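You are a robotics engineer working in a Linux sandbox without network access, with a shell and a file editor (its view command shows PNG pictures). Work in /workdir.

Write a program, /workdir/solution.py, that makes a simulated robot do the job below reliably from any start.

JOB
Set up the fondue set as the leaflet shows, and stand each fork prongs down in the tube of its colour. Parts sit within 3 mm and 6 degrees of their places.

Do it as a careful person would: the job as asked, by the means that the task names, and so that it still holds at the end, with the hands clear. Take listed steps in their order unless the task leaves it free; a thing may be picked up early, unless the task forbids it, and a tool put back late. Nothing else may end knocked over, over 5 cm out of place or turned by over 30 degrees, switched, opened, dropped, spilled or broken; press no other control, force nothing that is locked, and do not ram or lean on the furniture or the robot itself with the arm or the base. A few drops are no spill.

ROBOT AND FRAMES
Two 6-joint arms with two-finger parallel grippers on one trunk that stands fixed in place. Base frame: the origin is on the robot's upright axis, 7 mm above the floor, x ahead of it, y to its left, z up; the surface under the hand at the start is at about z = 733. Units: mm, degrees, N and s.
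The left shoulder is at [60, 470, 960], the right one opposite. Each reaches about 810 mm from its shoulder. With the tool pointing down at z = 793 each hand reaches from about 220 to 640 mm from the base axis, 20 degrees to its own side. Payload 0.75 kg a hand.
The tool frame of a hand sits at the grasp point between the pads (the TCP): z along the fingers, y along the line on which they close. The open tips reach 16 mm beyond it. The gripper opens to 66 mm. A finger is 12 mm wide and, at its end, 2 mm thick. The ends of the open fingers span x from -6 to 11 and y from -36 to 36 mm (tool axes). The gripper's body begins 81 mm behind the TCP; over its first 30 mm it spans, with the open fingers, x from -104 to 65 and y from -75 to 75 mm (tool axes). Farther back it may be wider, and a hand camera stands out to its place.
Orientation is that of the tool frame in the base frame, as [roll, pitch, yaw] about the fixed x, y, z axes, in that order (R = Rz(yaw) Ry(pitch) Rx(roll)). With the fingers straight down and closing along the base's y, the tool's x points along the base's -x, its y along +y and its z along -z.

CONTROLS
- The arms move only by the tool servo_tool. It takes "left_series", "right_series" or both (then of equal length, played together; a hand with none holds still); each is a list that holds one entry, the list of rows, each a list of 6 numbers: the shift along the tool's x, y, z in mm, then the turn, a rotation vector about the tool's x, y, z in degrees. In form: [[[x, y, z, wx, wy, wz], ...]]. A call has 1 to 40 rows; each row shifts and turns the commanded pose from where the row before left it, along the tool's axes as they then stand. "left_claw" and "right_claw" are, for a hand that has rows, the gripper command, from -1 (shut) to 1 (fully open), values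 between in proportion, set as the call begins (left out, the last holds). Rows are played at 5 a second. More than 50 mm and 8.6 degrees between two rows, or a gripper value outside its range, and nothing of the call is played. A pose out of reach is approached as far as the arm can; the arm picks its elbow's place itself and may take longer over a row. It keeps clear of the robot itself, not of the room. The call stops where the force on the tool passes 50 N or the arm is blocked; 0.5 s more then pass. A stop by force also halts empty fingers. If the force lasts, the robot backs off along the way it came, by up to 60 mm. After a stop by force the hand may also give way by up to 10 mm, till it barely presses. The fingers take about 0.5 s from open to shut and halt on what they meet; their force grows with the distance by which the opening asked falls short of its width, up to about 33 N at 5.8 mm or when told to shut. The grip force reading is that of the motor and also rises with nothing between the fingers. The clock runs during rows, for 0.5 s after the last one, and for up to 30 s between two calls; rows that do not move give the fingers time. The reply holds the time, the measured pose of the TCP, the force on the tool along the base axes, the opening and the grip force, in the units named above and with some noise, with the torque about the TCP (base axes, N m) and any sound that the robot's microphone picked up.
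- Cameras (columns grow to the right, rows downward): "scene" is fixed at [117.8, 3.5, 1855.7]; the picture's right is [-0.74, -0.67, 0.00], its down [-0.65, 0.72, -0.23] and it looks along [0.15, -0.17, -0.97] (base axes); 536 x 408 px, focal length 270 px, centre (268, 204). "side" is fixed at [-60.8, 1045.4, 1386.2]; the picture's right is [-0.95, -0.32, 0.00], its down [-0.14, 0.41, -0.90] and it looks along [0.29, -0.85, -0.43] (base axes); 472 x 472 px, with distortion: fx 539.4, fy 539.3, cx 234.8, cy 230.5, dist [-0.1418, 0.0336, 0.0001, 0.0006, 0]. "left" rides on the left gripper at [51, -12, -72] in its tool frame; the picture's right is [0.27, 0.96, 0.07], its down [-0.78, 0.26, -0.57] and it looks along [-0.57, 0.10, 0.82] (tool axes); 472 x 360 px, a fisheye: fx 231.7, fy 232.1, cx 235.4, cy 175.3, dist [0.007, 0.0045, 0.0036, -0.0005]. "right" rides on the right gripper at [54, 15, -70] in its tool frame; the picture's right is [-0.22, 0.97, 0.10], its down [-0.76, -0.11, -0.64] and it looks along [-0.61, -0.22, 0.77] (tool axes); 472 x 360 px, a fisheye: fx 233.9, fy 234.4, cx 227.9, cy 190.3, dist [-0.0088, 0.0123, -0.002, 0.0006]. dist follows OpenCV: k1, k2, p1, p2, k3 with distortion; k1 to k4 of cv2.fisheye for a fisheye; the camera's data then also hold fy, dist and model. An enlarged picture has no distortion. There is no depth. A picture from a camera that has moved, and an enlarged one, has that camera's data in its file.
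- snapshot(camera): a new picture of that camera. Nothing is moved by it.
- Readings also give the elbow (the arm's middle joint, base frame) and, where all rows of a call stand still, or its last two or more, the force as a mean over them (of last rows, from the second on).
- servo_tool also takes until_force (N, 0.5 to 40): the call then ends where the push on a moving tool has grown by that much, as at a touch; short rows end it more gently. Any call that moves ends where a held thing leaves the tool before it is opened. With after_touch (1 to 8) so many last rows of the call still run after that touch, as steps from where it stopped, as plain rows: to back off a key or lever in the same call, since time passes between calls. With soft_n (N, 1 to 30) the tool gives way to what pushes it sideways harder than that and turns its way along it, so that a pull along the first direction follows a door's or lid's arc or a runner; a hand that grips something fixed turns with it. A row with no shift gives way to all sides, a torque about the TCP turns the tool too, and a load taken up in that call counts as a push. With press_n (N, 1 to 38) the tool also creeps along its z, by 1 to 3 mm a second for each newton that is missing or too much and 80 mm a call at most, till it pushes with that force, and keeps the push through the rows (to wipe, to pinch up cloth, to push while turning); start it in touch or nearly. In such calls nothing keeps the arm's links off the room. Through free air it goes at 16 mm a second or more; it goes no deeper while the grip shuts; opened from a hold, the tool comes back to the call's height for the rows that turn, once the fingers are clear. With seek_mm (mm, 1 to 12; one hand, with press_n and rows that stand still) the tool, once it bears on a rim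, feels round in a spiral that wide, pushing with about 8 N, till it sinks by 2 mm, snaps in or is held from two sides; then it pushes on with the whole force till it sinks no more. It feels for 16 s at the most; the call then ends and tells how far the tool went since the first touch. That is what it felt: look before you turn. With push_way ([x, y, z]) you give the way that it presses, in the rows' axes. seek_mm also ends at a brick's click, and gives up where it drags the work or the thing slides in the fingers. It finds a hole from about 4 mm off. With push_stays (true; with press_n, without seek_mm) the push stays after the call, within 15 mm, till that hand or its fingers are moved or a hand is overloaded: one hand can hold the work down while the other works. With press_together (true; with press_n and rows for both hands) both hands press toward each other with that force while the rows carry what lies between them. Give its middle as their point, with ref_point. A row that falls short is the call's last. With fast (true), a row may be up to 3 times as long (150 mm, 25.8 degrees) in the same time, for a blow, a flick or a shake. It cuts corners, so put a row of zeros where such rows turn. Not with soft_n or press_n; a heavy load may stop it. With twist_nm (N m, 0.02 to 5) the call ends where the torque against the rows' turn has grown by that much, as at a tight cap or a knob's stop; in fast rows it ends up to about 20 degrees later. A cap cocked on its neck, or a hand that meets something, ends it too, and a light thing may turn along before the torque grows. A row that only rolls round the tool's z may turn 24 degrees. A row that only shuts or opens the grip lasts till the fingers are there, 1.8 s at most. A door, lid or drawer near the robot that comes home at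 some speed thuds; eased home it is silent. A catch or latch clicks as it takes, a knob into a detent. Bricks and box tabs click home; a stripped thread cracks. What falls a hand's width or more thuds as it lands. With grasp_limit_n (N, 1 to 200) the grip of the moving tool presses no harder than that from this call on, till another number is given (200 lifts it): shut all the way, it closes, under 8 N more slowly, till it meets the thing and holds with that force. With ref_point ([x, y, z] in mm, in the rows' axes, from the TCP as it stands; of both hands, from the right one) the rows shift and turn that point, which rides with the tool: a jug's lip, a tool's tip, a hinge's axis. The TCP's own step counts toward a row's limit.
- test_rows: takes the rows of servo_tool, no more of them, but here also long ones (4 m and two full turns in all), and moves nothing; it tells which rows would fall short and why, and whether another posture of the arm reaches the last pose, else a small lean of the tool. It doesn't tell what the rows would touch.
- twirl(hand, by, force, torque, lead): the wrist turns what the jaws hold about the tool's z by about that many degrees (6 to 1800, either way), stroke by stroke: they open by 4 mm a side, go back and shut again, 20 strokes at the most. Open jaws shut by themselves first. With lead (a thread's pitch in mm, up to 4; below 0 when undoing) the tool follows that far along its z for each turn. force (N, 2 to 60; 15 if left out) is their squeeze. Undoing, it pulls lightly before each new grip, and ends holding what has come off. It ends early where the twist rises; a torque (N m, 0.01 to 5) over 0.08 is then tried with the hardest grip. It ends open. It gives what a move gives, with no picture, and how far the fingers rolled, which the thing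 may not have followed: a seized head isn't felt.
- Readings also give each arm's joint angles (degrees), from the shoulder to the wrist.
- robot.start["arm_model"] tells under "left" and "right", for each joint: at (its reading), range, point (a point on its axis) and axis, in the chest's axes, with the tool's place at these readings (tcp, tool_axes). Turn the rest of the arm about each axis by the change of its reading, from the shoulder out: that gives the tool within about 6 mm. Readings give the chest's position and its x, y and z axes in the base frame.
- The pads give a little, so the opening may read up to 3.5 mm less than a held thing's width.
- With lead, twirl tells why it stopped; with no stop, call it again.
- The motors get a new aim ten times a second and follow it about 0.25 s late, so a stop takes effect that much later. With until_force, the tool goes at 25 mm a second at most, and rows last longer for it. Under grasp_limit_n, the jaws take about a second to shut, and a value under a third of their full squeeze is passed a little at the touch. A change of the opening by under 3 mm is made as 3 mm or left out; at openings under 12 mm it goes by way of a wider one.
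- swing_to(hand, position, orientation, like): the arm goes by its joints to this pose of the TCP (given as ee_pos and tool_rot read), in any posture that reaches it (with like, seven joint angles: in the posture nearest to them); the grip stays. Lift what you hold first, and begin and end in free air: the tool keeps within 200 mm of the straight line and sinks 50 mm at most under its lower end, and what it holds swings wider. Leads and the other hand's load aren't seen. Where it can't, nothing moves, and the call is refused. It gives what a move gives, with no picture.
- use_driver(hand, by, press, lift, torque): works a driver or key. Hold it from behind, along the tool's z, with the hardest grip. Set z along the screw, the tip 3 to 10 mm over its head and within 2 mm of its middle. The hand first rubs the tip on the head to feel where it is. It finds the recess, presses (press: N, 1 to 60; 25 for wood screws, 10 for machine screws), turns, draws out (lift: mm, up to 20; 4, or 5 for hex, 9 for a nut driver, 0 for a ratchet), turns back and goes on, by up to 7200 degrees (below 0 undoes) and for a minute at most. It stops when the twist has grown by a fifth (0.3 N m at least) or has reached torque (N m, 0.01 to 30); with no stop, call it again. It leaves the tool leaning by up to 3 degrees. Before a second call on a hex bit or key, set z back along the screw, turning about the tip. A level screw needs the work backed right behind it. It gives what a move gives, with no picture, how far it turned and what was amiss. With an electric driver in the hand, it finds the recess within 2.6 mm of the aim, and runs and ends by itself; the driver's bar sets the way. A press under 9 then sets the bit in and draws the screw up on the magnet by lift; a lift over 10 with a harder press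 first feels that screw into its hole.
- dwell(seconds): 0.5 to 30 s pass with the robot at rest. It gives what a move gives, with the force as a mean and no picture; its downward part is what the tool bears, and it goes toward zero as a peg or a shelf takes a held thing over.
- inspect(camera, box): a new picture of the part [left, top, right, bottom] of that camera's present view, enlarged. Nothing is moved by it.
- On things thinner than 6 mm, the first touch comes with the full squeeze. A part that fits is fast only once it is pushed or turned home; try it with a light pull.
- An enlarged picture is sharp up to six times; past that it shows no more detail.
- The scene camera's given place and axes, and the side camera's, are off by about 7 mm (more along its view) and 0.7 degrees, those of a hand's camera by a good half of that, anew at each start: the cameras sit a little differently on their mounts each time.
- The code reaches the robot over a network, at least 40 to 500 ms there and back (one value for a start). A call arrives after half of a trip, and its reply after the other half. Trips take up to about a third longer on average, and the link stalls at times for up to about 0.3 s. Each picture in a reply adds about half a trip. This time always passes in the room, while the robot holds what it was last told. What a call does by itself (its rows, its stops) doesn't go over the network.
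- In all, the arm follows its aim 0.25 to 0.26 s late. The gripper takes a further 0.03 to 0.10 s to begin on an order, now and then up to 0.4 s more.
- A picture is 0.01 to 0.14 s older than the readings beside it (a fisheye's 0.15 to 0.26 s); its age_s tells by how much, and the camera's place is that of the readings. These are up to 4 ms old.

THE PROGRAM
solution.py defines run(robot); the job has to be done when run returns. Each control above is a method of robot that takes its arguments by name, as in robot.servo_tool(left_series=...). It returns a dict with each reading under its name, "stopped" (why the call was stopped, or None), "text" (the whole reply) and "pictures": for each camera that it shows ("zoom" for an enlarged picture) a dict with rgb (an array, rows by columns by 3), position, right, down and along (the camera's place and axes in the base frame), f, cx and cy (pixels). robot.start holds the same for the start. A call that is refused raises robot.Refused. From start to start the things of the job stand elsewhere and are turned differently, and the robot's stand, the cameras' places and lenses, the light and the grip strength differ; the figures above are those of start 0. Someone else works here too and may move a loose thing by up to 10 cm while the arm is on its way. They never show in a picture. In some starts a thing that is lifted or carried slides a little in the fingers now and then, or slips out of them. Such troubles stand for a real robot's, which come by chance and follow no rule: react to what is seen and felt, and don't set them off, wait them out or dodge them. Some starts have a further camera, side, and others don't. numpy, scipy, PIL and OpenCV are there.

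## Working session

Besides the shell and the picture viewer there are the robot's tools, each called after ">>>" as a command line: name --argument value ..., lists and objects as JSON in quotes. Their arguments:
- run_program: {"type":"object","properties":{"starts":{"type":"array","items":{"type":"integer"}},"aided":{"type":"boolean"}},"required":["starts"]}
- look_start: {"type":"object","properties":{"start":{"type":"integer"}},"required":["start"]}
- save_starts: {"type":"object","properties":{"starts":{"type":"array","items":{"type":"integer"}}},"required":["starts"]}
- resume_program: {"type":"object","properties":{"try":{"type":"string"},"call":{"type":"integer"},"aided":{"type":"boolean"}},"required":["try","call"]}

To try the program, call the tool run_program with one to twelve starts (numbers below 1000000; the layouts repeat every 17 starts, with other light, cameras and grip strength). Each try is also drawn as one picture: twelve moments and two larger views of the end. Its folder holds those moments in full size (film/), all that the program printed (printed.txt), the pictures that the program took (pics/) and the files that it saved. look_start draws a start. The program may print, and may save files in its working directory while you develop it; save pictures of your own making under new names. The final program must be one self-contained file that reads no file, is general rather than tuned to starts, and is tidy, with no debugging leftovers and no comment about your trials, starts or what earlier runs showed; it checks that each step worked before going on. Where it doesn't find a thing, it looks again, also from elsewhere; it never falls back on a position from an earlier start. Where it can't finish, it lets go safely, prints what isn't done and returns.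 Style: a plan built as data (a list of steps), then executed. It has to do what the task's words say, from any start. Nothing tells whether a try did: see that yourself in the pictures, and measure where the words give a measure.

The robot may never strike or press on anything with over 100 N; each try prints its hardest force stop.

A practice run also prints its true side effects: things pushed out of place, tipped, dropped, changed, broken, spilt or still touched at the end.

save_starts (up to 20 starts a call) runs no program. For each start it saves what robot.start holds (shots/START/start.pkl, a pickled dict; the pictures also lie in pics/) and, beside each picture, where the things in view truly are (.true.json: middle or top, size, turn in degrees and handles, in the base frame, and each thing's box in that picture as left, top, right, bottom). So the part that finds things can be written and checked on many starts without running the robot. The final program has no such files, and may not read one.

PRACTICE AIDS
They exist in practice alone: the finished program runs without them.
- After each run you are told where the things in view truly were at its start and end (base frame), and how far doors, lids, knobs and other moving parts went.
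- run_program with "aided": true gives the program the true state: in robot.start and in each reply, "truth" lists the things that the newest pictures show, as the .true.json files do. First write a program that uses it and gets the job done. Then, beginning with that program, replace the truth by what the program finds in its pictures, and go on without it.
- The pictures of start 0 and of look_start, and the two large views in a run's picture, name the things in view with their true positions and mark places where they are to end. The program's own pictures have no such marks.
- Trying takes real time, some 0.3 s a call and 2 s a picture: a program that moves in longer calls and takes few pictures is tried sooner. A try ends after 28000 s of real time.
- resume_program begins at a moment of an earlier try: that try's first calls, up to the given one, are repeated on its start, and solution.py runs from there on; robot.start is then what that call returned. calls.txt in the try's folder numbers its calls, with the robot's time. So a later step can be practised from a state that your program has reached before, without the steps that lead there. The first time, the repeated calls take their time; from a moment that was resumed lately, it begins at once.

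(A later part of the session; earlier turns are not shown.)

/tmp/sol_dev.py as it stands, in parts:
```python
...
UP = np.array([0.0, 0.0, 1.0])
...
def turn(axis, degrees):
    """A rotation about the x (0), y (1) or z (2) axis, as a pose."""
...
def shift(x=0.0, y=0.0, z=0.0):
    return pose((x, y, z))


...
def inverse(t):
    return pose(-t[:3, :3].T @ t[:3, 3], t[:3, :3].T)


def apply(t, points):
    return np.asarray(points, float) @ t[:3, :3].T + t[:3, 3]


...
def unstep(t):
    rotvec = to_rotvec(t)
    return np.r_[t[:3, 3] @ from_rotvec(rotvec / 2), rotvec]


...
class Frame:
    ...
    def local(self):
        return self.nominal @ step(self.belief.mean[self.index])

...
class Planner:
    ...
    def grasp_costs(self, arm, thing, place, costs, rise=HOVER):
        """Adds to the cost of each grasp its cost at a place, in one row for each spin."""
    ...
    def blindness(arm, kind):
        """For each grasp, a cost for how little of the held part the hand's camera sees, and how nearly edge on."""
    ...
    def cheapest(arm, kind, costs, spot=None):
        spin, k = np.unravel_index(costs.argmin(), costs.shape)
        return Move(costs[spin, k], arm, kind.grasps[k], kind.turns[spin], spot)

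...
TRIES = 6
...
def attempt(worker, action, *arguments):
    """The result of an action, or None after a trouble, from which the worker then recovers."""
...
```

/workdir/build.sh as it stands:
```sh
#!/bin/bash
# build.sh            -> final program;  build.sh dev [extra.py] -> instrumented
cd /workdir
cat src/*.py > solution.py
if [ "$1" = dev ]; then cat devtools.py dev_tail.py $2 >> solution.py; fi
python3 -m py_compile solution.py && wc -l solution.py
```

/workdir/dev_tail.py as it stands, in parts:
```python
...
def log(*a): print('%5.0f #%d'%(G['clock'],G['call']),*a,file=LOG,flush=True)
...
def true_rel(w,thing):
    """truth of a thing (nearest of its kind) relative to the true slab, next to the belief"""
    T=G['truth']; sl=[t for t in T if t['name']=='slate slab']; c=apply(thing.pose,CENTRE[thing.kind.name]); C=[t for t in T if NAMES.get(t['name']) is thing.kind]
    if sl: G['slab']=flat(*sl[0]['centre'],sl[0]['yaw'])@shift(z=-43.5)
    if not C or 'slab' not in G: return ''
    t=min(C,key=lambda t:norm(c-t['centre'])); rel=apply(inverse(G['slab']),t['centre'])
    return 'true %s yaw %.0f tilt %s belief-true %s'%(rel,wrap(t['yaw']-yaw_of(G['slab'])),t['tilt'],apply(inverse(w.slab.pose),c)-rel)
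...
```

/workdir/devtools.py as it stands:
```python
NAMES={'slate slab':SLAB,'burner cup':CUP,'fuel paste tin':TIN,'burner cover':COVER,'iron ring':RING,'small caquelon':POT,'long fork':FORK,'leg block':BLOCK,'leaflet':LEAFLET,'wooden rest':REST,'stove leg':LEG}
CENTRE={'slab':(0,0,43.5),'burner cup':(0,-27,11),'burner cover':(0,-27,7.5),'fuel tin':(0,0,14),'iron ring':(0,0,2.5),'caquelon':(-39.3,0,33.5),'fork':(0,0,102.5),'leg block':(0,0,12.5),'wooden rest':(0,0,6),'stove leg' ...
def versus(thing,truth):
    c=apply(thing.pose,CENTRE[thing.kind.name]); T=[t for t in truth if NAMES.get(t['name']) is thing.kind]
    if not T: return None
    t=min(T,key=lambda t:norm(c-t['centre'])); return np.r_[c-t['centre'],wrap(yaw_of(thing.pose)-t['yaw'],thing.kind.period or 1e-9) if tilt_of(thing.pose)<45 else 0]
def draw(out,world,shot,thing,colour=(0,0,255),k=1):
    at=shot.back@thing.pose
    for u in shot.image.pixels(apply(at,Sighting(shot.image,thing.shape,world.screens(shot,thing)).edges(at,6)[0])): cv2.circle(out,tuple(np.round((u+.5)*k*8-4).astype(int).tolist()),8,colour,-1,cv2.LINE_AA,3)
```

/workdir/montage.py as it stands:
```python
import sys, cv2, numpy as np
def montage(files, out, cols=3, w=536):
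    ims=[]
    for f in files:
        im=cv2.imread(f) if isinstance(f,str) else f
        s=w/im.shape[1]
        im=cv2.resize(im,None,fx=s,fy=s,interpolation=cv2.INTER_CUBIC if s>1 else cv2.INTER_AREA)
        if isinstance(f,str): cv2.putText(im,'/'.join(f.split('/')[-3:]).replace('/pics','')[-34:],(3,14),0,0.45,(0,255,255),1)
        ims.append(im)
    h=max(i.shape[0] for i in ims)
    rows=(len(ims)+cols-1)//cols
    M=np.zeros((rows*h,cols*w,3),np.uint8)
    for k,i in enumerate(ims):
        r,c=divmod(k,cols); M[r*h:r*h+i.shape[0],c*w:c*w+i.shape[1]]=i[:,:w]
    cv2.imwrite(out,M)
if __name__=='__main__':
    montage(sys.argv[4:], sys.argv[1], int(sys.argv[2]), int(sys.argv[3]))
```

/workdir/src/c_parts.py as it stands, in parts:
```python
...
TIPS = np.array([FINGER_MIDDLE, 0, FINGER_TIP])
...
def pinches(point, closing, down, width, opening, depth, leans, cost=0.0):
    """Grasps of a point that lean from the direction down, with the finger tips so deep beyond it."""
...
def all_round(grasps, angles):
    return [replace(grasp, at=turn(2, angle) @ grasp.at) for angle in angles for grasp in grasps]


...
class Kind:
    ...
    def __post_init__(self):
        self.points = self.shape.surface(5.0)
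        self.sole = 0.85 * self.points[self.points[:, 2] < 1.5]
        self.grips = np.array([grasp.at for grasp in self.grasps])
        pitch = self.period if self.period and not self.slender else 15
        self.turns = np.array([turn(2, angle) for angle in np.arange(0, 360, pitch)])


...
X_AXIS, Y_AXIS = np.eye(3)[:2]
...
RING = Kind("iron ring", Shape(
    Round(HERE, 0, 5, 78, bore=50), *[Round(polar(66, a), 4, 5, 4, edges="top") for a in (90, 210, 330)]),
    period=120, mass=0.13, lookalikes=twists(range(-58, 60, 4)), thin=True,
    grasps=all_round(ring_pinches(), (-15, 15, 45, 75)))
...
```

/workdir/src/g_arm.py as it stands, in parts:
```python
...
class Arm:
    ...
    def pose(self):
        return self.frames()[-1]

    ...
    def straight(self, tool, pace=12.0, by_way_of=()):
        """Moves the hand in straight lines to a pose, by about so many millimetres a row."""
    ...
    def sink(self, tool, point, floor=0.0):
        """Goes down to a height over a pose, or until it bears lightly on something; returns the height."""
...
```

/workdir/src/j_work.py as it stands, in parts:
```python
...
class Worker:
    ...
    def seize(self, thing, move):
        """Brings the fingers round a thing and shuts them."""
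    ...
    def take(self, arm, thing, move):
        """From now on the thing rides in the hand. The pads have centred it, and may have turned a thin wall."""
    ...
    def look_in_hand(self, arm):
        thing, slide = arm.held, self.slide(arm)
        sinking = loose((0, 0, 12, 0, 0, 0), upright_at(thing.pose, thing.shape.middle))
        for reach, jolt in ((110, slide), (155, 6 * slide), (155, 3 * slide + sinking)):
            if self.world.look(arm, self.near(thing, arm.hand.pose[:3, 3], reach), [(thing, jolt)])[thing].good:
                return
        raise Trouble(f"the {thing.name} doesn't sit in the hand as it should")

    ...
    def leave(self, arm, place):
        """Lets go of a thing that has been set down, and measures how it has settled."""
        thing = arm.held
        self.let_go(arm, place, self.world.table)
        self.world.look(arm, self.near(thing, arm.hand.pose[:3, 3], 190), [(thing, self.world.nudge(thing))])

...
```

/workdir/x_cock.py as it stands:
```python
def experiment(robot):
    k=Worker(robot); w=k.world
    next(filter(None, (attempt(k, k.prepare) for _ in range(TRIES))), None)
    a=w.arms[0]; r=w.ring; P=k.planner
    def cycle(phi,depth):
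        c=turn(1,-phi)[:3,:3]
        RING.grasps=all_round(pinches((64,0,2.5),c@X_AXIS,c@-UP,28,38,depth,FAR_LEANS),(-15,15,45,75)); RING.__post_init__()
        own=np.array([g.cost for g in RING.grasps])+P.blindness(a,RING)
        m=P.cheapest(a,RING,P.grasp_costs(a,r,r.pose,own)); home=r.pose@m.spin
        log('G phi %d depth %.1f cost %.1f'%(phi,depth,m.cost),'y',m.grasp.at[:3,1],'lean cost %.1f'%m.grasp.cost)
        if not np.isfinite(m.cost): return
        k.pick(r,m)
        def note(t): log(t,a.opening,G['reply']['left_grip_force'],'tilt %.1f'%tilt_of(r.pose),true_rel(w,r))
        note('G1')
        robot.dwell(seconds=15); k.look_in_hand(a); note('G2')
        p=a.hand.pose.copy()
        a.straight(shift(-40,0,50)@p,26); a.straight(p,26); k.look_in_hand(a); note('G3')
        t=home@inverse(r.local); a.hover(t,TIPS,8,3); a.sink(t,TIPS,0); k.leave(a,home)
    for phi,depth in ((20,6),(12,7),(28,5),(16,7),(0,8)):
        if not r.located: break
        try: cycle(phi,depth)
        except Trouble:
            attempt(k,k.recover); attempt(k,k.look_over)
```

>>> run_program --starts '[114,74,66,105]' --aided true

```text
start 114: the program ran to its end; ended at 113 s after 68 calls; force stops 0; side effects: none; picture: runs/057_start114/film.png
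truly, at the start (base frame, mm): slate slab middle [593.0, -117.0, 782.0], turned -89.0 degrees; burner cup middle [368.0, -137.0, 749.0], turned 144.0 degrees; fuel paste tin middle [352.0, -282.0, 752.0], turned 106.0 degrees; burner cover middle [357.0, 0.0, 746.0], turned -82.0 degrees; stove leg middle [389.0, -476.0, 788.0], turned -102.0 degrees; stove leg middle [363.0, -509.0, 788.0], turned -85.0 degrees; stove leg middle [336.0, -542.0, 788.0], turned -9.0 degrees; iron ring middle [547.0, 158.0, 753.0], turned 125.0 degrees; small caquelon middle [565.0, -406.0, 772.0], turned -179.0 degrees; long fork middle [360.0, 208.0, 744.0], turned -94.0 degrees; long fork middle [407.0, 202.0, 744.0], turned -89.0 degrees; long fork middle [325.0, 198.0, 744.0], turned -89.0 degrees; long fork middle [445.0, 208.0, 744.0], turned -93.0 degrees; wooden rest middle [547.0, 160.0, 744.0], turned -78.0 degrees; leg block middle [363.0, -509.0, 751.0], turned -128.0 degrees
truly, at the end (base frame, mm): slate slab middle [593.0, -117.0, 782.0], turned -89.0 degrees; burner cup middle [368.0, -137.0, 749.0], turned 144.0 degrees; fuel paste tin middle [352.0, -282.0, 752.0], turned 106.0 degrees; burner cover middle [357.0, 0.0, 746.0], turned -82.0 degrees; stove leg middle [389.0, -476.0, 788.0], turned -102.0 degrees; stove leg middle [363.0, -509.0, 788.0], turned -85.0 degrees; stove leg middle [336.0, -542.0, 788.0], turned -9.0 degrees; iron ring middle [547.0, 158.0, 753.0], turned 125.0 degrees; small caquelon middle [565.0, -406.0, 772.0], turned -179.0 degrees; long fork middle [360.0, 208.0, 744.0], turned -94.0 degrees; long fork middle [407.0, 202.0, 744.0], turned -89.0 degrees; long fork middle [325.0, 198.0, 744.0], turned -89.0 degrees; long fork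 middle [445.0, 208.0, 744.0], turned -93.0 degrees; leg block middle [363.0, -509.0, 751.0], turned -128.0 degrees

start 74: the program ran to its end; ended at 185 s after 106 calls; force stops 0; side effects: none; picture: runs/057_start74/film.png
truly, at the start (base frame, mm): slate slab middle [547.0, -30.0, 781.0], turned -83.0 degrees; burner cup middle [344.0, -82.0, 749.0], turned 34.0 degrees; fuel paste tin middle [441.0, -241.0, 752.0], turned -77.0 degrees; burner cover middle [313.0, 98.0, 745.0], turned 12.0 degrees; stove leg middle [455.0, -372.0, 787.0], turned -111.0 degrees; stove leg middle [464.0, -413.0, 787.0], turned 32.0 degrees; stove leg middle [473.0, -454.0, 787.0], turned -16.0 degrees; iron ring middle [604.0, 241.0, 752.0], turned 108.0 degrees; small caquelon middle [628.0, -323.0, 771.0], turned -5.0 degrees; long fork middle [381.0, 231.0, 744.0], turned -90.0 degrees; long fork middle [338.0, 303.0, 744.0], turned 94.0 degrees; long fork middle [305.0, 322.0, 744.0], turned 93.0 degrees; long fork middle [438.0, 260.0, 744.0], turned -90.0 degrees; wooden rest middle [602.0, 244.0, 744.0], turned -94.0 degrees
truly, at the end (base frame, mm): slate slab middle [614.0, -93.0, 781.0], turned -83.0 degrees; burner cup middle [344.0, -82.0, 749.0], turned 34.0 degrees; fuel paste tin middle [441.0, -241.0, 752.0], turned -77.0 degrees; burner cover middle [313.0, 98.0, 745.0], turned 12.0 degrees; stove leg middle [455.0, -372.0, 787.0], turned -111.0 degrees; stove leg middle [464.0, -413.0, 787.0], turned 32.0 degrees; stove leg middle [473.0, -454.0, 787.0], turned -16.0 degrees; iron ring middle [604.0, 241.0, 752.0], turned 108.0 degrees; small caquelon middle [628.0, -323.0, 771.0], turned -5.0 degrees; long fork middle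 [381.0, 231.0, 744.0], turned -90.0 degrees; long fork middle [338.0, 303.0, 744.0], turned 94.0 degrees; long fork middle [305.0, 322.0, 744.0], turned 93.0 degrees; long fork middle [438.0, 260.0, 744.0], turned -90.0 degrees

start 66: the program ran to its end; ended at 110 s after 60 calls; force stops 0; side effects: none; picture: runs/057_start66/film.png
truly, at the start (base frame, mm): slate slab middle [555.0, -44.0, 776.0], turned -91.0 degrees; burner cup middle [342.0, 144.0, 743.0], turned 178.0 degrees; fuel paste tin middle [376.0, -204.0, 746.0], turned 168.0 degrees; burner cover middle [417.0, -18.0, 740.0], turned 172.0 degrees; stove leg middle [404.0, -339.0, 782.0], turned 23.0 degrees; stove leg middle [407.0, -381.0, 782.0], turned 87.0 degrees; stove leg middle [409.0, -422.0, 782.0], turned 108.0 degrees; iron ring middle [571.0, 290.0, 747.0], turned 135.0 degrees; small caquelon middle [603.0, -342.0, 766.0], turned -116.0 degrees; long fork middle [278.0, 357.0, 739.0], turned 98.0 degrees; long fork middle [430.0, 370.0, 739.0], turned 89.0 degrees; long fork middle [390.0, 303.0, 739.0], turned 100.0 degrees; long fork middle [359.0, 326.0, 739.0], turned 99.0 degrees; leg block middle [407.0, -381.0, 745.0], turned -87.0 degrees; wooden rest middle [572.0, 286.0, 738.0], turned -46.0 degrees
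truly, at the end (base frame, mm): slate slab middle [555.0, -44.0, 776.0], turned -91.0 degrees; burner cup middle [342.0, 144.0, 743.0], turned 178.0 degrees; fuel paste tin middle [376.0, -204.0, 746.0], turned 168.0 degrees; burner cover middle [417.0, -18.0, 740.0], turned 172.0 degrees; stove leg middle [404.0, -339.0, 782.0], turned 23.0 degrees; stove leg middle [407.0, -381.0, 782.0], turned 87.0 degrees; stove leg middle [409.0, -422.0, 782.0], turned 108.0 degrees; iron ring middle [571.0, 290.0, 747.0], turned 135.0 degrees; small caquelon middle [603.0, -342.0, 766.0], turned -116.0 degrees; long fork middle [278.0, 357.0, 739.0], turned 98.0 degrees; long fork middle [430.0, 370.0, 739.0], turned 89.0 degrees; long fork middle [390.0, 303.0, 739.0], turned 100.0 degrees; long fork middle [359.0, 326.0, 739.0], turned 99.0 degrees

start 105: the program ran to its end; ended at 129 s after 82 calls; force stops 0; side effects: none; picture: runs/057_start105/film.png
truly, at the start (base frame, mm): slate slab middle [547.0, -91.0, 776.0], turned 177.0 degrees; burner cup middle [296.0, -63.0, 743.0], turned 179.0 degrees; fuel paste tin middle [285.0, -183.0, 746.0], turned -112.0 degrees; burner cover middle [326.0, 72.0, 740.0], turned 14.0 degrees; stove leg middle [269.0, -297.0, 782.0], turned 29.0 degrees; stove leg middle [276.0, -338.0, 782.0], turned 55.0 degrees; stove leg middle [283.0, -379.0, 782.0], turned -73.0 degrees; iron ring middle [542.0, 241.0, 747.0], turned -71.0 degrees; small caquelon middle [504.0, -301.0, 766.0], turned -160.0 degrees; long fork middle [246.0, 277.0, 738.0], turned -93.0 degrees; long fork middle [316.0, 297.0, 738.0], turned 88.0 degrees; long fork middle [403.0, 296.0, 738.0], turned 83.0 degrees; long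 fork middle [349.0, 297.0, 738.0], turned -95.0 degrees; leg block middle [276.0, -338.0, 745.0], turned -81.0 degrees; wooden rest middle [538.0, 238.0, 738.0], turned -92.0 degrees
truly, at the end (base frame, mm): slate slab middle [547.0, -91.0, 776.0], turned 177.0 degrees; burner cup middle [296.0, -63.0, 743.0], turned 179.0 degrees; fuel paste tin middle [285.0, -183.0, 746.0], turned -112.0 degrees; burner cover middle [326.0, 72.0, 740.0], turned 14.0 degrees; stove leg middle [269.0, -297.0, 782.0], turned 29.0 degrees; stove leg middle [276.0, -338.0, 782.0], turned 55.0 degrees; stove leg middle [283.0, -379.0, 782.0], turned -73.0 degrees; iron ring middle [542.0, 241.0, 747.0], turned -71.0 degrees; small caquelon middle [504.0, -301.0, 766.0], turned -160.0 degrees; long fork middle [246.0, 277.0, 738.0], turned -93.0 degrees; long fork middle [316.0, 297.0, 738.0], turned 88.0 degrees; long fork middle [403.0, 296.0, 738.0], turned 83.0 degrees; long fork middle [349.0, 297.0, 738.0], turned -95.0 degrees
```

```bash
cd /workdir && grep -h " G" runs/057_*/log.txt | head -20; grep -n "def joints_for" -A28 src/g_arm.py; grep -n "def strain" -A14 src/g_arm.py; grep -n "def hand_points" -B30 -A18 src/g_arm.py
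```

```text
  127 #82 G phi 20 depth 6.0 cost inf y [ 0.9 -0.2  0.3] lean cost 2.0
  127 #82 G phi 12 depth 7.0 cost inf y [ 0.9 -0.3  0.2] lean cost 2.0
  127 #82 G phi 28 depth 5.0 cost inf y [ 0.9 -0.2  0.5] lean cost 2.0
  127 #82 G phi 16 depth 7.0 cost inf y [ 0.9 -0.2  0.3] lean cost 2.0
  127 #82 G phi 0 depth 8.0 cost inf y [ 1.  -0.3  0. ] lean cost 2.0
  112 #68 G phi 20 depth 6.0 cost inf y [ 0.9 -0.2  0.3] lean cost 2.0
  112 #68 G phi 12 depth 7.0 cost inf y [ 0.9 -0.3  0.2] lean cost 2.0
  112 #68 G phi 28 depth 5.0 cost inf y [ 0.9 -0.2  0.5] lean cost 2.0
  112 #68 G phi 16 depth 7.0 cost inf y [ 0.9 -0.2  0.3] lean cost 2.0
  112 #68 G phi 0 depth 8.0 cost inf y [ 1.  -0.3  0. ] lean cost 2.0
  108 #60 G phi 20 depth 6.0 cost inf y [ 0.9 -0.2  0.3] lean cost 2.0
  108 #60 G phi 12 depth 7.0 cost inf y [ 0.9 -0.3  0.2] lean cost 2.0
  108 #60 G phi 28 depth 5.0 cost inf y [ 0.9 -0.2  0.5] lean cost 2.0
  108 #60 G phi 16 depth 7.0 cost inf y [ 0.9 -0.2  0.3] lean cost 2.0
  108 #60 G phi 0 depth 8.0 cost inf y [ 1.  -0.3  0. ] lean cost 2.0
  179 #106 G phi 20 depth 6.0 cost inf y [ 0.9 -0.2  0.3] lean cost 2.0
  179 #106 G phi 12 depth 7.0 cost inf y [ 0.9 -0.3  0.2] lean cost 2.0
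  179 #106 G phi 28 depth 5.0 cost inf y [ 0.9 -0.2  0.5] lean cost 2.0
  179 #106 G phi 16 depth 7.0 cost inf y [ 0.9 -0.2  0.3] lean cost 2.0
  179 #106 G phi 0 depth 8.0 cost inf y [ 1.  -0.3  0. ] lean cost 2.0
197:    def joints_for(self, tools):
198-        """The readings at which the hand truly has these poses."""
199-        return solve(inverse(self.base.pose) @ tools @ inverse(self.hand.local)) - self.belief.mean[self.offsets]
200-
201-    def allows(self, path):
202-        """Which postures are about within the joints' limits, or at least no farther beyond them than it is now."""
203-        low, high = np.minimum(JOINT_LIMITS[0] - 6, self.joints - 2), np.maximum(JOINT_LIMITS[1] + 6, self.joints + 2)
204-        return ((path >= low) & (path <= high)).all(-1)
205-
206-    def tool_at(self, joints):
207-        return self.base.pose @ chain(joints + self.belief.mean[self.offsets])[-1] @ self.hand.local
208-
209-    def links_at(self, tools):
210-        """Points along the middle of the forearm and the wrist, for these poses of the hand."""
211-        heading, lean = np.radians(self.joints_for(tools)[..., :2] + [0, UPPER_BEND]).T
212-        elbows = self.shoulder[:3, 3] + UPPER_ARM * np.c_[np.sin(lean) * np.cos(heading),
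213-                                                          np.sin(lean) * np.sin(heading), np.cos(lean)]
214-        wrists = tools[:, :3, 3] - WRIST * tools[:, :3, 2]
215-        return np.concatenate([np.linspace(elbows, wrists, 10, axis=1), (wrists + 35 * tools[:, :3, 2])[:, None]], 1)
216-
217-    def body(self):
218-        """The fingers, the hand and the forearm, as shapes with their poses."""
219-        return [(whole_fingers(round(self.opening)), self.hand.pose), (HAND, self.hand.pose), (LINK, self.frames()[3])]
220-
221-    def claim(self):
222-        """The room that the other arm leaves to this one: with a load, it may still go up or down."""
223-        heights = (-90, -45, 0, 45) if self.held else (0,)
224-        return [(shape, shift(z=z) @ place) for shape, place in self.body() for z in heights]
225-
42:def strain(q, slack=0.0):
43-    """Zero in easy postures, 4 for each joint at its limit, and infinite beyond that and the slack."""
44-    over = np.maximum((q[..., None, :] - JOINT_COMFORT) / (JOINT_LIMITS - JOINT_COMFORT), 0).max(-2)
45-    allowed = ((q >= JOINT_LIMITS[0] - slack) & (q <= JOINT_LIMITS[1] + slack)).all(-1)
46-    return np.where(allowed, 4 * (over ** 2).sum(-1), np.inf)
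47-
48-
49-def burden(q, mass):
50-    """Zero until the arm stretches so far that its shoulder has hardly the strength to lift it and its load."""
51-    upper, fore, roll, pitch = np.radians([q[..., 1] + UPPER_BEND, q[..., 1] + q[..., 2], q[..., 3], q[..., 4]])
52-    elbow = UPPER_ARM * np.sin(upper)
53-    wrist = elbow + FOREARM * np.sin(fore)
54-    outward = np.sin(fore) * np.cos(pitch) + np.cos(fore) * np.sin(pitch) * np.cos(roll)
55-    torque = 0.00981 * (0.96 * elbow + 1.56 * wrist + 90 * outward + mass * (wrist + WRIST * outward + 30))
56-    return 1.6 * np.maximum(torque - 10.7, 0) ** 4
65-HAND_BODY = (Wedge((-76, -22, 35, -75, 75), (-101, -22, 35, -75, 75)),
66-             Wedge((-101, -36, 30, -30, 30), (-150, -32, 30, -30, 30)),
67-             Wedge((-81, -110, -36, -28, 28), (-140, -110, -36, -28, 28)),
68-             Wedge((-62, 35, 68, -30, 30), (-105, 35, 72, -30, 30)))
69-ARM_RADIUS = 45.0
70-HAND = Shape(*HAND_BODY, Round(HERE, -WRIST - 30, -150, ARM_RADIUS))
71-LINK = Shape(Round(HERE, -FOREARM - 40, 0, ARM_RADIUS))
72-MOUNT = Shape(Block((-300, -640, 700), (180, 640, 831)), *[Round(shift(60, y), 831, 1000, 80) for y in (-470, 470)])
73-
74-
75-def finger_wedges(opening, tip, root, edges=()):
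76-    """The two fingers between a section at their tip and one further back."""
77-    return [Wedge(*[(z, x0, x1, sign * (opening / 2 + y0), sign * (opening / 2 + y1))
78-                    for z, x0, x1, y0, y1 in (tip, root)], edges) for sign in (-1, 1)]
79-
80-
81-def seen_fingers(opening):
82-    """The fingers' ends as the camera on the same hand sees their edges."""
83-    return Shape(*finger_wedges(opening, (14.94, -1.24, 8.81, -0.16, 1.48), (-30, -18, 17.5, 4.54, 21.6),
84-                                ((0, 4), (1, 5), (2, 6), (0, 1))))
85-
86-
87-@functools.lru_cache(None)
88-def whole_fingers(opening):
89-    middle = (-30, -18, 21, 3.5, 21.6)
90-    return Shape(*finger_wedges(opening, (FINGER_TIP, -2.7, 8.7, 0, 1.8), middle),
91-                 *finger_wedges(opening, middle, (-76, -25, 30, 4, 25)))
92-
93-
94-@functools.lru_cache(None)
95:def hand_points(opening):
96-    """Points on a hand, each with the room that it should be given."""
97-    solids = whole_fingers(opening).solids
98-    points = np.vstack([solid.surface(7 if solid in solids[:2] else 17) for solid in solids + HAND_BODY])
99-    return points, np.clip(0.15 * (FINGER_TIP - 8 - points[:, 2]), 0, 6)
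100-
101-
102-class Trouble(Exception):
103-    """A step didn't go as planned."""
104-
105-
106-class NoWay(Trouble):
107-    """An arm can't get somewhere, and hasn't moved."""
108-
109-
110-class Friction:
111-    """For each joint, a filter of the middle and the half width of its lag, beyond what the model gives."""
112-
113-    def __init__(self):
```

```bash
cd /workdir && grep -n "self.arms" src/h_world.py | head -2; sed -i 's/a=w.arms\[0\]/a=w.arms[1]/' x_cock.py && ./build.sh dev x_cock.py
```

```text
31:        self.arms = [Arm(robot, self.belief, side) for side in ("right", "left")]
43:        return next(other for other in self.arms if other is not arm)
2669 solution.py
```

>>> run_program --starts '[114,74,66]' --aided true

```text
start 114: the program ran to its end; ended at 145 s after 86 calls; force stops 0; side effects: fondue ring is still touched; picture: runs/058_start114/film.png
truly, at the start (base frame, mm): slate slab middle [593.0, -117.0, 782.0], turned -89.0 degrees; burner cup middle [368.0, -137.0, 749.0], turned 144.0 degrees; fuel paste tin middle [352.0, -282.0, 752.0], turned 106.0 degrees; burner cover middle [357.0, 0.0, 746.0], turned -82.0 degrees; stove leg middle [389.0, -476.0, 788.0], turned -102.0 degrees; stove leg middle [363.0, -509.0, 788.0], turned -85.0 degrees; stove leg middle [336.0, -542.0, 788.0], turned -9.0 degrees; iron ring middle [547.0, 158.0, 753.0], turned 125.0 degrees; small caquelon middle [565.0, -406.0, 772.0], turned -179.0 degrees; long fork middle [360.0, 208.0, 744.0], turned -94.0 degrees; long fork middle [407.0, 202.0, 744.0], turned -89.0 degrees; long fork middle [325.0, 198.0, 744.0], turned -89.0 degrees; long fork middle [445.0, 208.0, 744.0], turned -93.0 degrees; wooden rest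 middle [547.0, 160.0, 744.0], turned -78.0 degrees; leg block middle [363.0, -509.0, 751.0], turned -128.0 degrees
truly, at the end (base frame, mm): slate slab middle [593.0, -117.0, 782.0], turned -89.0 degrees; burner cup middle [368.0, -137.0, 749.0], turned 144.0 degrees; fuel paste tin middle [352.0, -282.0, 752.0], turned 106.0 degrees; burner cover middle [357.0, 0.0, 746.0], turned -82.0 degrees; stove leg middle [389.0, -476.0, 788.0], turned -102.0 degrees; stove leg middle [363.0, -509.0, 788.0], turned -85.0 degrees; stove leg middle [336.0, -542.0, 788.0], turned -9.0 degrees; iron ring middle [541.0, 158.0, 777.0], turned 126.0 degrees; small caquelon middle [565.0, -406.0, 772.0], turned -179.0 degrees; long fork middle [360.0, 208.0, 744.0], turned -94.0 degrees; long fork middle [407.0, 202.0, 744.0], turned -89.0 degrees; long fork middle [325.0, 198.0, 744.0], turned -89.0 degrees; long fork middle [445.0, 208.0, 744.0], turned -93.0 degrees; wooden rest middle [547.0, 160.0, 744.0], turned -78.0 degrees; leg block middle [363.0, -509.0, 751.0], turned -128.0 degrees
eply']['left_grip_force'],'tilt %.1f'%tilt_of(r.pose),true_rel(w,r))
                                 ~~~~~~~~~~^^^^^^^^^^^^^^^^^^^
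KeyError: 'left_grip_force'

start 74: the program ran to its end; ended at 173 s after 85 calls; force stops 0; side effects: fondue ring is still touched; picture: runs/058_start74/film.png
truly, at the start (base frame, mm): slate slab middle [547.0, -30.0, 781.0], turned -83.0 degrees; burner cup middle [344.0, -82.0, 749.0], turned 34.0 degrees; fuel paste tin middle [441.0, -241.0, 752.0], turned -77.0 degrees; burner cover middle [313.0, 98.0, 745.0], turned 12.0 degrees; stove leg middle [455.0, -372.0, 787.0], turned -111.0 degrees; stove leg middle [464.0, -413.0, 787.0], turned 32.0 degrees; stove leg middle [473.0, -454.0, 787.0], turned -16.0 degrees; iron ring middle [604.0, 241.0, 752.0], turned 108.0 degrees; small caquelon middle [628.0, -323.0, 771.0], turned -5.0 degrees; long fork middle [381.0, 231.0, 744.0], turned -90.0 degrees; long fork middle [338.0, 303.0, 744.0], turned 94.0 degrees; long fork middle [305.0, 322.0, 744.0], turned 93.0 degrees; long fork middle [438.0, 260.0, 744.0], turned -90.0 degrees; wooden rest middle [602.0, 244.0, 744.0], turned -94.0 degrees
truly, at the end (base frame, mm): slate slab middle [547.0, -30.0, 781.0], turned -83.0 degrees; burner cup middle [344.0, -82.0, 749.0], turned 34.0 degrees; fuel paste tin middle [441.0, -241.0, 752.0], turned -77.0 degrees; burner cover middle [313.0, 98.0, 745.0], turned 12.0 degrees; stove leg middle [455.0, -372.0, 787.0], turned -111.0 degrees; stove leg middle [464.0, -413.0, 787.0], turned 32.0 degrees; stove leg middle [473.0, -454.0, 787.0], turned -16.0 degrees; iron ring middle [579.0, 247.0, 796.0], turned 109.0 degrees; small caquelon middle [628.0, -323.0, 771.0], turned -5.0 degrees; long fork middle [381.0, 231.0, 744.0], turned -90.0 degrees; long fork middle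 [338.0, 303.0, 744.0], turned 94.0 degrees; long fork middle [305.0, 322.0, 744.0], turned 93.0 degrees; long fork middle [438.0, 260.0, 744.0], turned -90.0 degrees; wooden rest middle [604.0, 245.0, 744.0], turned -93.0 degrees; leaflet middle [854.0, -29.0, 870.0], turned -87.0 degrees
eply']['left_grip_force'],'tilt %.1f'%tilt_of(r.pose),true_rel(w,r))
                                 ~~~~~~~~~~^^^^^^^^^^^^^^^^^^^
KeyError: 'left_grip_force'

start 66: the program ran to its end; ended at 137 s after 76 calls; force stops 0; side effects: fondue ring is still touched; picture: runs/058_start66/film.png
truly, at the start (base frame, mm): slate slab middle [555.0, -44.0, 776.0], turned -91.0 degrees; burner cup middle [342.0, 144.0, 743.0], turned 178.0 degrees; fuel paste tin middle [376.0, -204.0, 746.0], turned 168.0 degrees; burner cover middle [417.0, -18.0, 740.0], turned 172.0 degrees; stove leg middle [404.0, -339.0, 782.0], turned 23.0 degrees; stove leg middle [407.0, -381.0, 782.0], turned 87.0 degrees; stove leg middle [409.0, -422.0, 782.0], turned 108.0 degrees; iron ring middle [571.0, 290.0, 747.0], turned 135.0 degrees; small caquelon middle [603.0, -342.0, 766.0], turned -116.0 degrees; long fork middle [278.0, 357.0, 739.0], turned 98.0 degrees; long fork middle [430.0, 370.0, 739.0], turned 89.0 degrees; long fork middle [390.0, 303.0, 739.0], turned 100.0 degrees; long fork middle [359.0, 326.0, 739.0], turned 99.0 degrees; leg block middle [407.0, -381.0, 745.0], turned -87.0 degrees; wooden rest middle [572.0, 286.0, 738.0], turned -46.0 degrees
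truly, at the end (base frame, mm): slate slab middle [555.0, -44.0, 776.0], turned -91.0 degrees; burner cup middle [342.0, 144.0, 743.0], turned 178.0 degrees; fuel paste tin middle [376.0, -204.0, 746.0], turned 168.0 degrees; burner cover middle [417.0, -18.0, 740.0], turned 172.0 degrees; stove leg middle [404.0, -339.0, 782.0], turned 23.0 degrees; stove leg middle [407.0, -381.0, 782.0], turned 87.0 degrees; stove leg middle [409.0, -422.0, 782.0], turned 108.0 degrees; iron ring middle [571.0, 289.0, 789.0], turned 134.0 degrees; small caquelon middle [603.0, -342.0, 766.0], turned -116.0 degrees; long fork middle [278.0, 357.0, 739.0], turned 98.0 degrees; long fork middle [430.0, 370.0, 739.0], turned 89.0 degrees; long fork middle [390.0, 303.0, 739.0], turned 100.0 degrees; long fork middle [359.0, 326.0, 739.0], turned 99.0 degrees; wooden rest middle [572.0, 286.0, 738.0], turned -46.0 degrees; leaflet middle [890.0, -22.0, 865.0], turned -82.0 degrees
eply']['left_grip_force'],'tilt %.1f'%tilt_of(r.pose),true_rel(w,r))
                                 ~~~~~~~~~~^^^^^^^^^^^^^^^^^^^
KeyError: 'left_grip_force'
```

```bash
cd /workdir && for d in runs/058_*; do echo $d; sed -n '/ G phi/,/Traceback/p' $d/log.txt | grep -v -E "creep|hover|travel" | tr -s ' ' | cut -c1-140 | (head -1; tail -9); done; sed -i "s/G\['reply'\]\['left_grip_force'\],//" x_cock.py; sed -n '/ G phi/,/Traceback/p' runs/058_start114/log.txt | tail -10|cut -c1-150
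```

```text
runs/058_start114
 111 #68 G phi 20 depth 6.0 cost 2.9 y [-0.2 -0.9 -0.3] lean cost 0.5
runs/058_start66
 106 #60 G phi 20 depth 6.0 cost 2.4 y [-0.9 0.2 -0.3] lean cost 0.1
runs/058_start74
 126 #66 G phi 20 depth 6.0 cost 7.8 y [-0.2 -0.9 -0.3] lean cost 0.5
  138 #80      creep err [-0.4 -0.6  0.3] 0.4 sl 000++- open 38.0
  138 #80    hover 4 [-0.4 -0.6  3.9]
  139 #81      creep err [ 0.  -0.3  0.1] 0.4 sl 0+00-+ open 38.0
  139 #81    sink [ 0.  -0.3  0.1]
  141 #82    grip 0 -> 26.0 21.1
  144 #83      straight err [ 1.3 -0.7  3.2] 0.6 open 26.0
  145 #86    pic 11 iron ring score 0.23 len 464 d [ 5.  -0.3 -0.1 -0.3 -0.8  3.8] MISS
  145 #86    pic 12 iron ring score 0.42 len 111 d [  3.3   1.6 -14.3  10.2   2.3  -1.3] 
  145 #86    iron ring tilt 10.3 true [-275.9  -47.2   38.5] yaw -145 tilt 20 belief-true [-0.7  4.   9.8]
  145 #86 Traceback (most recent call last):
```

```bash
cd /workdir && for s in 66 74; do sed -n '/ G phi/,/Traceback/p' runs/058_start$s/log.txt | grep -v creep| tail -9|cut -c1-150; done; python montage.py m.png 3 500 runs/058_start114/o0{09,11,12}.jpg runs/058_start114/film/$(ls runs/058_start114/film | tail -1) runs/058_start66/o0{09,10}.jpg; ls runs/058_start114/film runs/058_start114/pics | tail -30 | tr '\n' ' '
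```

```text
  125 #68    iron ring tilt 0.3 true [-334.2   10.2   14.5] yaw -134 tilt 0 belief-true [-0.4  1.3 -0.7]
  129 #69    hover 4 [0.3 0.1 4.2]
  131 #71    sink [-0.2 -0.1 -0.6]
  132 #72    grip 0 -> 26.0 23.6
  135 #73      straight err [-0.2  0.  -2.4] 0.2 open 26.0
  136 #76    pic 11 iron ring score 0.74 len 554 d [ 0.9  0.2 -2.2  3.8 -3.  -0.8] 
  136 #76    pic 12 iron ring score 0.72 len 148 d [ 0.2 -0.1  0.2  0.1 -0.   0. ] 
  136 #76    iron ring tilt 4.7 true [-333.2   10.2   56.5] yaw -135 tilt 5 belief-true [-0.5  1.1 -0.3]
  136 #76 Traceback (most recent call last):
  162 #79    hover 4 [ 0.1 -0.4  4.3]
  164 #80    sink [ 1.3 -0.6  0.2]
  166 #81    grip 0 -> 26.2 21.2
  166 #81 HOIST [-29.1   7.2   0. ] burden 5.3
  171 #82      straight err [ 2.8 -2.   0.1] 0.6 open 26.2
  172 #85    pic 11 iron ring score 0.74 len 465 d [-0.1  0.8 -0.9  0.6 -2.8  0.4] 
  172 #85    pic 12 iron ring score 0.78 len 120 d [ 0.2  0.2 -0.1 -0.1 -0.5  0.4] 
  172 #85    iron ring tilt 3.5 true [-271.    65.5   58.5] yaw -168 tilt 3 belief-true [ 0.   0.5 -1.9]
  172 #85 Traceback (most recent call last):
073_zoom.json 073_zoom.png 074_zoom.json 074_zoom.png 075_zoom.json 075_zoom.png 076_zoom.json 076_zoom.png 077_zoom.json 077_zoom.png 078_zoom.json 078_zoom.png 079_zoom.json 079_zoom.png 080_zoom.json 080_zoom.png 081_zoom.json 081_zoom.png 082_zoom.json 082_zoom.png 086_zoom.json 086_zoom.png 091_zoom.json 091_zoom.png 092_zoom.json 092_zoom.png 102_zoom.json 102_zoom.png 103_zoom.json 103_zoom.png 
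```

View /workdir/m.png

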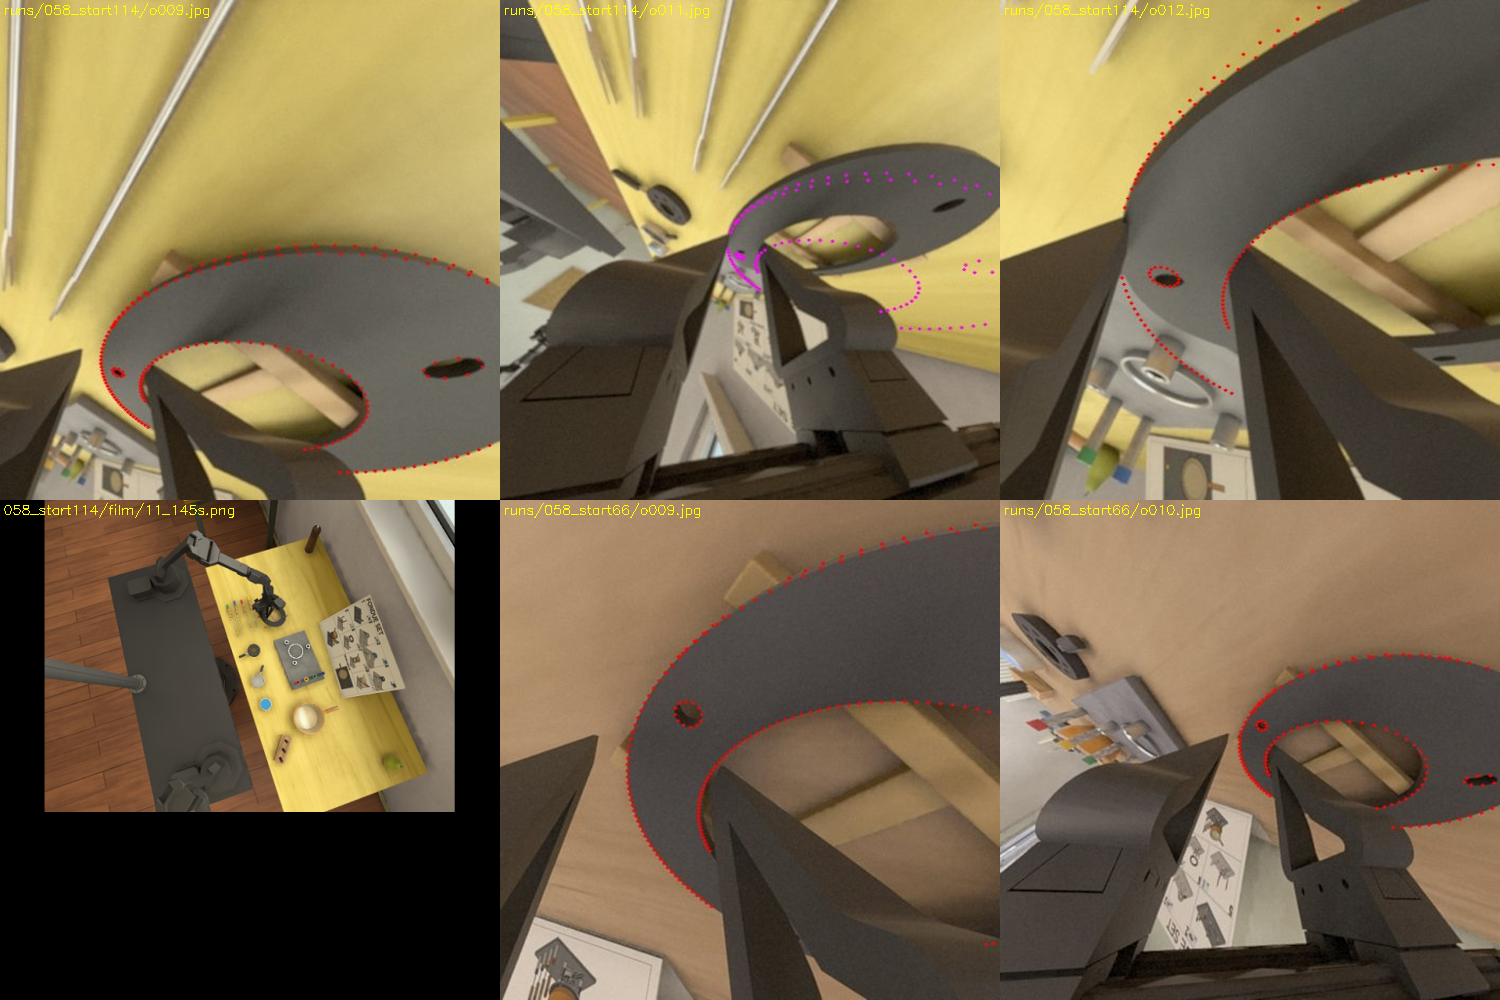

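```bash
cd /workdir && cat > x_cock.py <<'E'
def experiment(robot):
    k=Worker(robot); w=k.world
    next(filter(None, (attempt(k, k.prepare) for _ in range(TRIES))), None)
    a=w.arms[1]; r=w.ring; P=k.planner
    def cycle(phi,depth,leans,psi):
        c=(turn(2,psi)@turn(1,-phi))[:3,:3]
        RING.grasps=all_round(pinches((64,0,2.5),c@X_AXIS,c@-UP,28+abs(psi)/8,38+abs(psi)/5,depth,leans),range(-25,85,10)); RING.__post_init__()
        own=np.array([3*g.cost for g in RING.grasps])+P.blindness(a,RING)
        m=P.cheapest(a,RING,P.grasp_costs(a,r,r.pose,own)); home=r.pose@m.spin
        tip=apply(m.grasp.at,TIPS); ang=math.degrees(math.atan2(tip[1],tip[0]))
        log('G phi %d depth %.1f psi %d cost %.1f'%(phi,depth,psi,m.cost),'lean %.0f ang %.0f'%(40*m.grasp.cost**.5,ang))
        if not np.isfinite(m.cost): return
        k.seize(r,m); k.take(a,r,m); p=a.hand.pose.copy(); l0=r.local.copy()
        def note(t):
            k.look_in_hand(a); C=turn(2,ang)@shift(64,0,2.5)
            log(t,a.opening,'rise %.0f'%(a.hand.pose[2,3]-p[2,3]),'slid',unstep(inverse(l0@C)@r.local@C),true_rel(w,r).split('yaw')[1])
        a.straight(shift(z=12)@p,4); note('G1')
        a.straight(shift(z=26)@p,4); note('G2')
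        robot.dwell(seconds=10); note('G3')
        a.sink(p,TIPS,0); k.leave(a,home)
    S=(-14,0,14)
    for v in ((0,8,S,0),(0,13,S,0),(10,11,S,0),(20,9,S,0),(-8,11,S,0),(28,7.5,S,0),(0,12,(-45,45),0),(0,12,S,12),(0,12,S,-12),(0,5,S,0)):
        if not r.located: break
        try: cycle(*v)
        except Trouble:
            attempt(k,k.recover); attempt(k,k.look_over)
E
./build.sh dev x_cock.py
```

```text
2672 solution.py
```

>>> run_program --starts '[114,72]' --aided true

```text
start 114: the program ran to its end; ended at 639 s after 400 calls; force stops 0; side effects: none; picture: runs/059_start114/film.png
truly, at the start (base frame, mm): slate slab middle [593.0, -117.0, 782.0], turned -89.0 degrees; burner cup middle [368.0, -137.0, 749.0], turned 144.0 degrees; fuel paste tin middle [352.0, -282.0, 752.0], turned 106.0 degrees; burner cover middle [357.0, 0.0, 746.0], turned -82.0 degrees; stove leg middle [389.0, -476.0, 788.0], turned -102.0 degrees; stove leg middle [363.0, -509.0, 788.0], turned -85.0 degrees; stove leg middle [336.0, -542.0, 788.0], turned -9.0 degrees; iron ring middle [547.0, 158.0, 753.0], turned 125.0 degrees; small caquelon middle [565.0, -406.0, 772.0], turned -179.0 degrees; long fork middle [360.0, 208.0, 744.0], turned -94.0 degrees; long fork middle [407.0, 202.0, 744.0], turned -89.0 degrees; long fork middle [325.0, 198.0, 744.0], turned -89.0 degrees; long fork middle [445.0, 208.0, 744.0], turned -93.0 degrees; wooden rest middle [547.0, 160.0, 744.0], turned -78.0 degrees; leg block middle [363.0, -509.0, 751.0], turned -128.0 degrees
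truly, at the end (base frame, mm): slate slab middle [633.0, -162.0, 782.0], turned -89.0 degrees; burner cup middle [368.0, -137.0, 749.0], turned 144.0 degrees; fuel paste tin middle [352.0, -282.0, 752.0], turned 106.0 degrees; burner cover middle [357.0, 0.0, 746.0], turned -82.0 degrees; stove leg middle [389.0, -476.0, 788.0], turned -102.0 degrees; stove leg middle [363.0, -509.0, 788.0], turned -85.0 degrees; stove leg middle [336.0, -542.0, 788.0], turned -9.0 degrees; iron ring middle [559.0, 148.0, 753.0], turned 136.0 degrees; small caquelon middle [565.0, -406.0, 772.0], turned -179.0 degrees; long fork middle [360.0, 208.0, 744.0], turned -94.0 degrees; long fork middle [407.0, 202.0, 744.0], turned -89.0 degrees; long fork middle [325.0, 198.0, 744.0], turned -89.0 degrees; long fork middle [445.0, 208.0, 744.0], turned -93.0 degrees; wooden rest middle [530.0, 167.0, 744.0], turned -80.0 degrees; leg block middle [363.0, -509.0, 751.0], turned -128.0 degrees

start 72: the program ran to its end; ended at 640 s after 354 calls; force stops 0; side effects: none; picture: runs/059_start72/film.png
truly, at the start (base frame, mm): slate slab middle [515.0, -206.0, 775.0], turned -113.0 degrees; burner cup middle [334.0, -193.0, 742.0], turned 149.0 degrees; fuel paste tin middle [317.0, -328.0, 745.0], turned 64.0 degrees; burner cover middle [349.0, -19.0, 739.0], turned -15.0 degrees; stove leg middle [300.0, -448.0, 781.0], turned -49.0 degrees; stove leg middle [292.0, -489.0, 781.0], turned -78.0 degrees; stove leg middle [285.0, -531.0, 781.0], turned -134.0 degrees; iron ring middle [561.0, 109.0, 746.0], turned 67.0 degrees; small caquelon middle [488.0, -586.0, 765.0], turned 29.0 degrees; long fork middle [483.0, 188.0, 737.0], turned -111.0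 degrees; long fork middle [441.0, 163.0, 737.0], turned -110.0 degrees; long fork middle [382.0, 157.0, 737.0], turned -104.0 degrees; long fork middle [331.0, 144.0, 737.0], turned -100.0 degrees; wooden rest middle [562.0, 105.0, 737.0], turned -124.0 degrees; leg block middle [292.0, -489.0, 744.0], turned -100.0 degrees
truly, at the end (base frame, mm): slate slab middle [515.0, -206.0, 775.0], turned -113.0 degrees; burner cup middle [334.0, -193.0, 742.0], turned 149.0 degrees; fuel paste tin middle [317.0, -328.0, 745.0], turned 64.0 degrees; burner cover middle [349.0, -19.0, 739.0], turned -15.0 degrees; stove leg middle [300.0, -448.0, 781.0], turned -49.0 degrees; stove leg middle [292.0, -489.0, 781.0], turned -78.0 degrees; stove leg middle [285.0, -531.0, 781.0], turned -134.0 degrees; iron ring middle [556.0, 82.0, 746.0], turned 50.0 degrees; small caquelon middle [488.0, -586.0, 765.0], turned 29.0 degrees; long fork middle [483.0, 188.0, 737.0], turned -111.0 degrees; long fork middle [441.0, 163.0, 737.0], turned -110.0 degrees; long fork middle [382.0, 157.0, 737.0], turned -104.0 degrees; long fork middle [331.0, 144.0, 737.0], turned -100.0 degrees; wooden rest middle [557.0, 102.0, 737.0], turned -134.0 degrees; leg block middle [292.0, -489.0, 744.0], turned -100.0 degrees
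```

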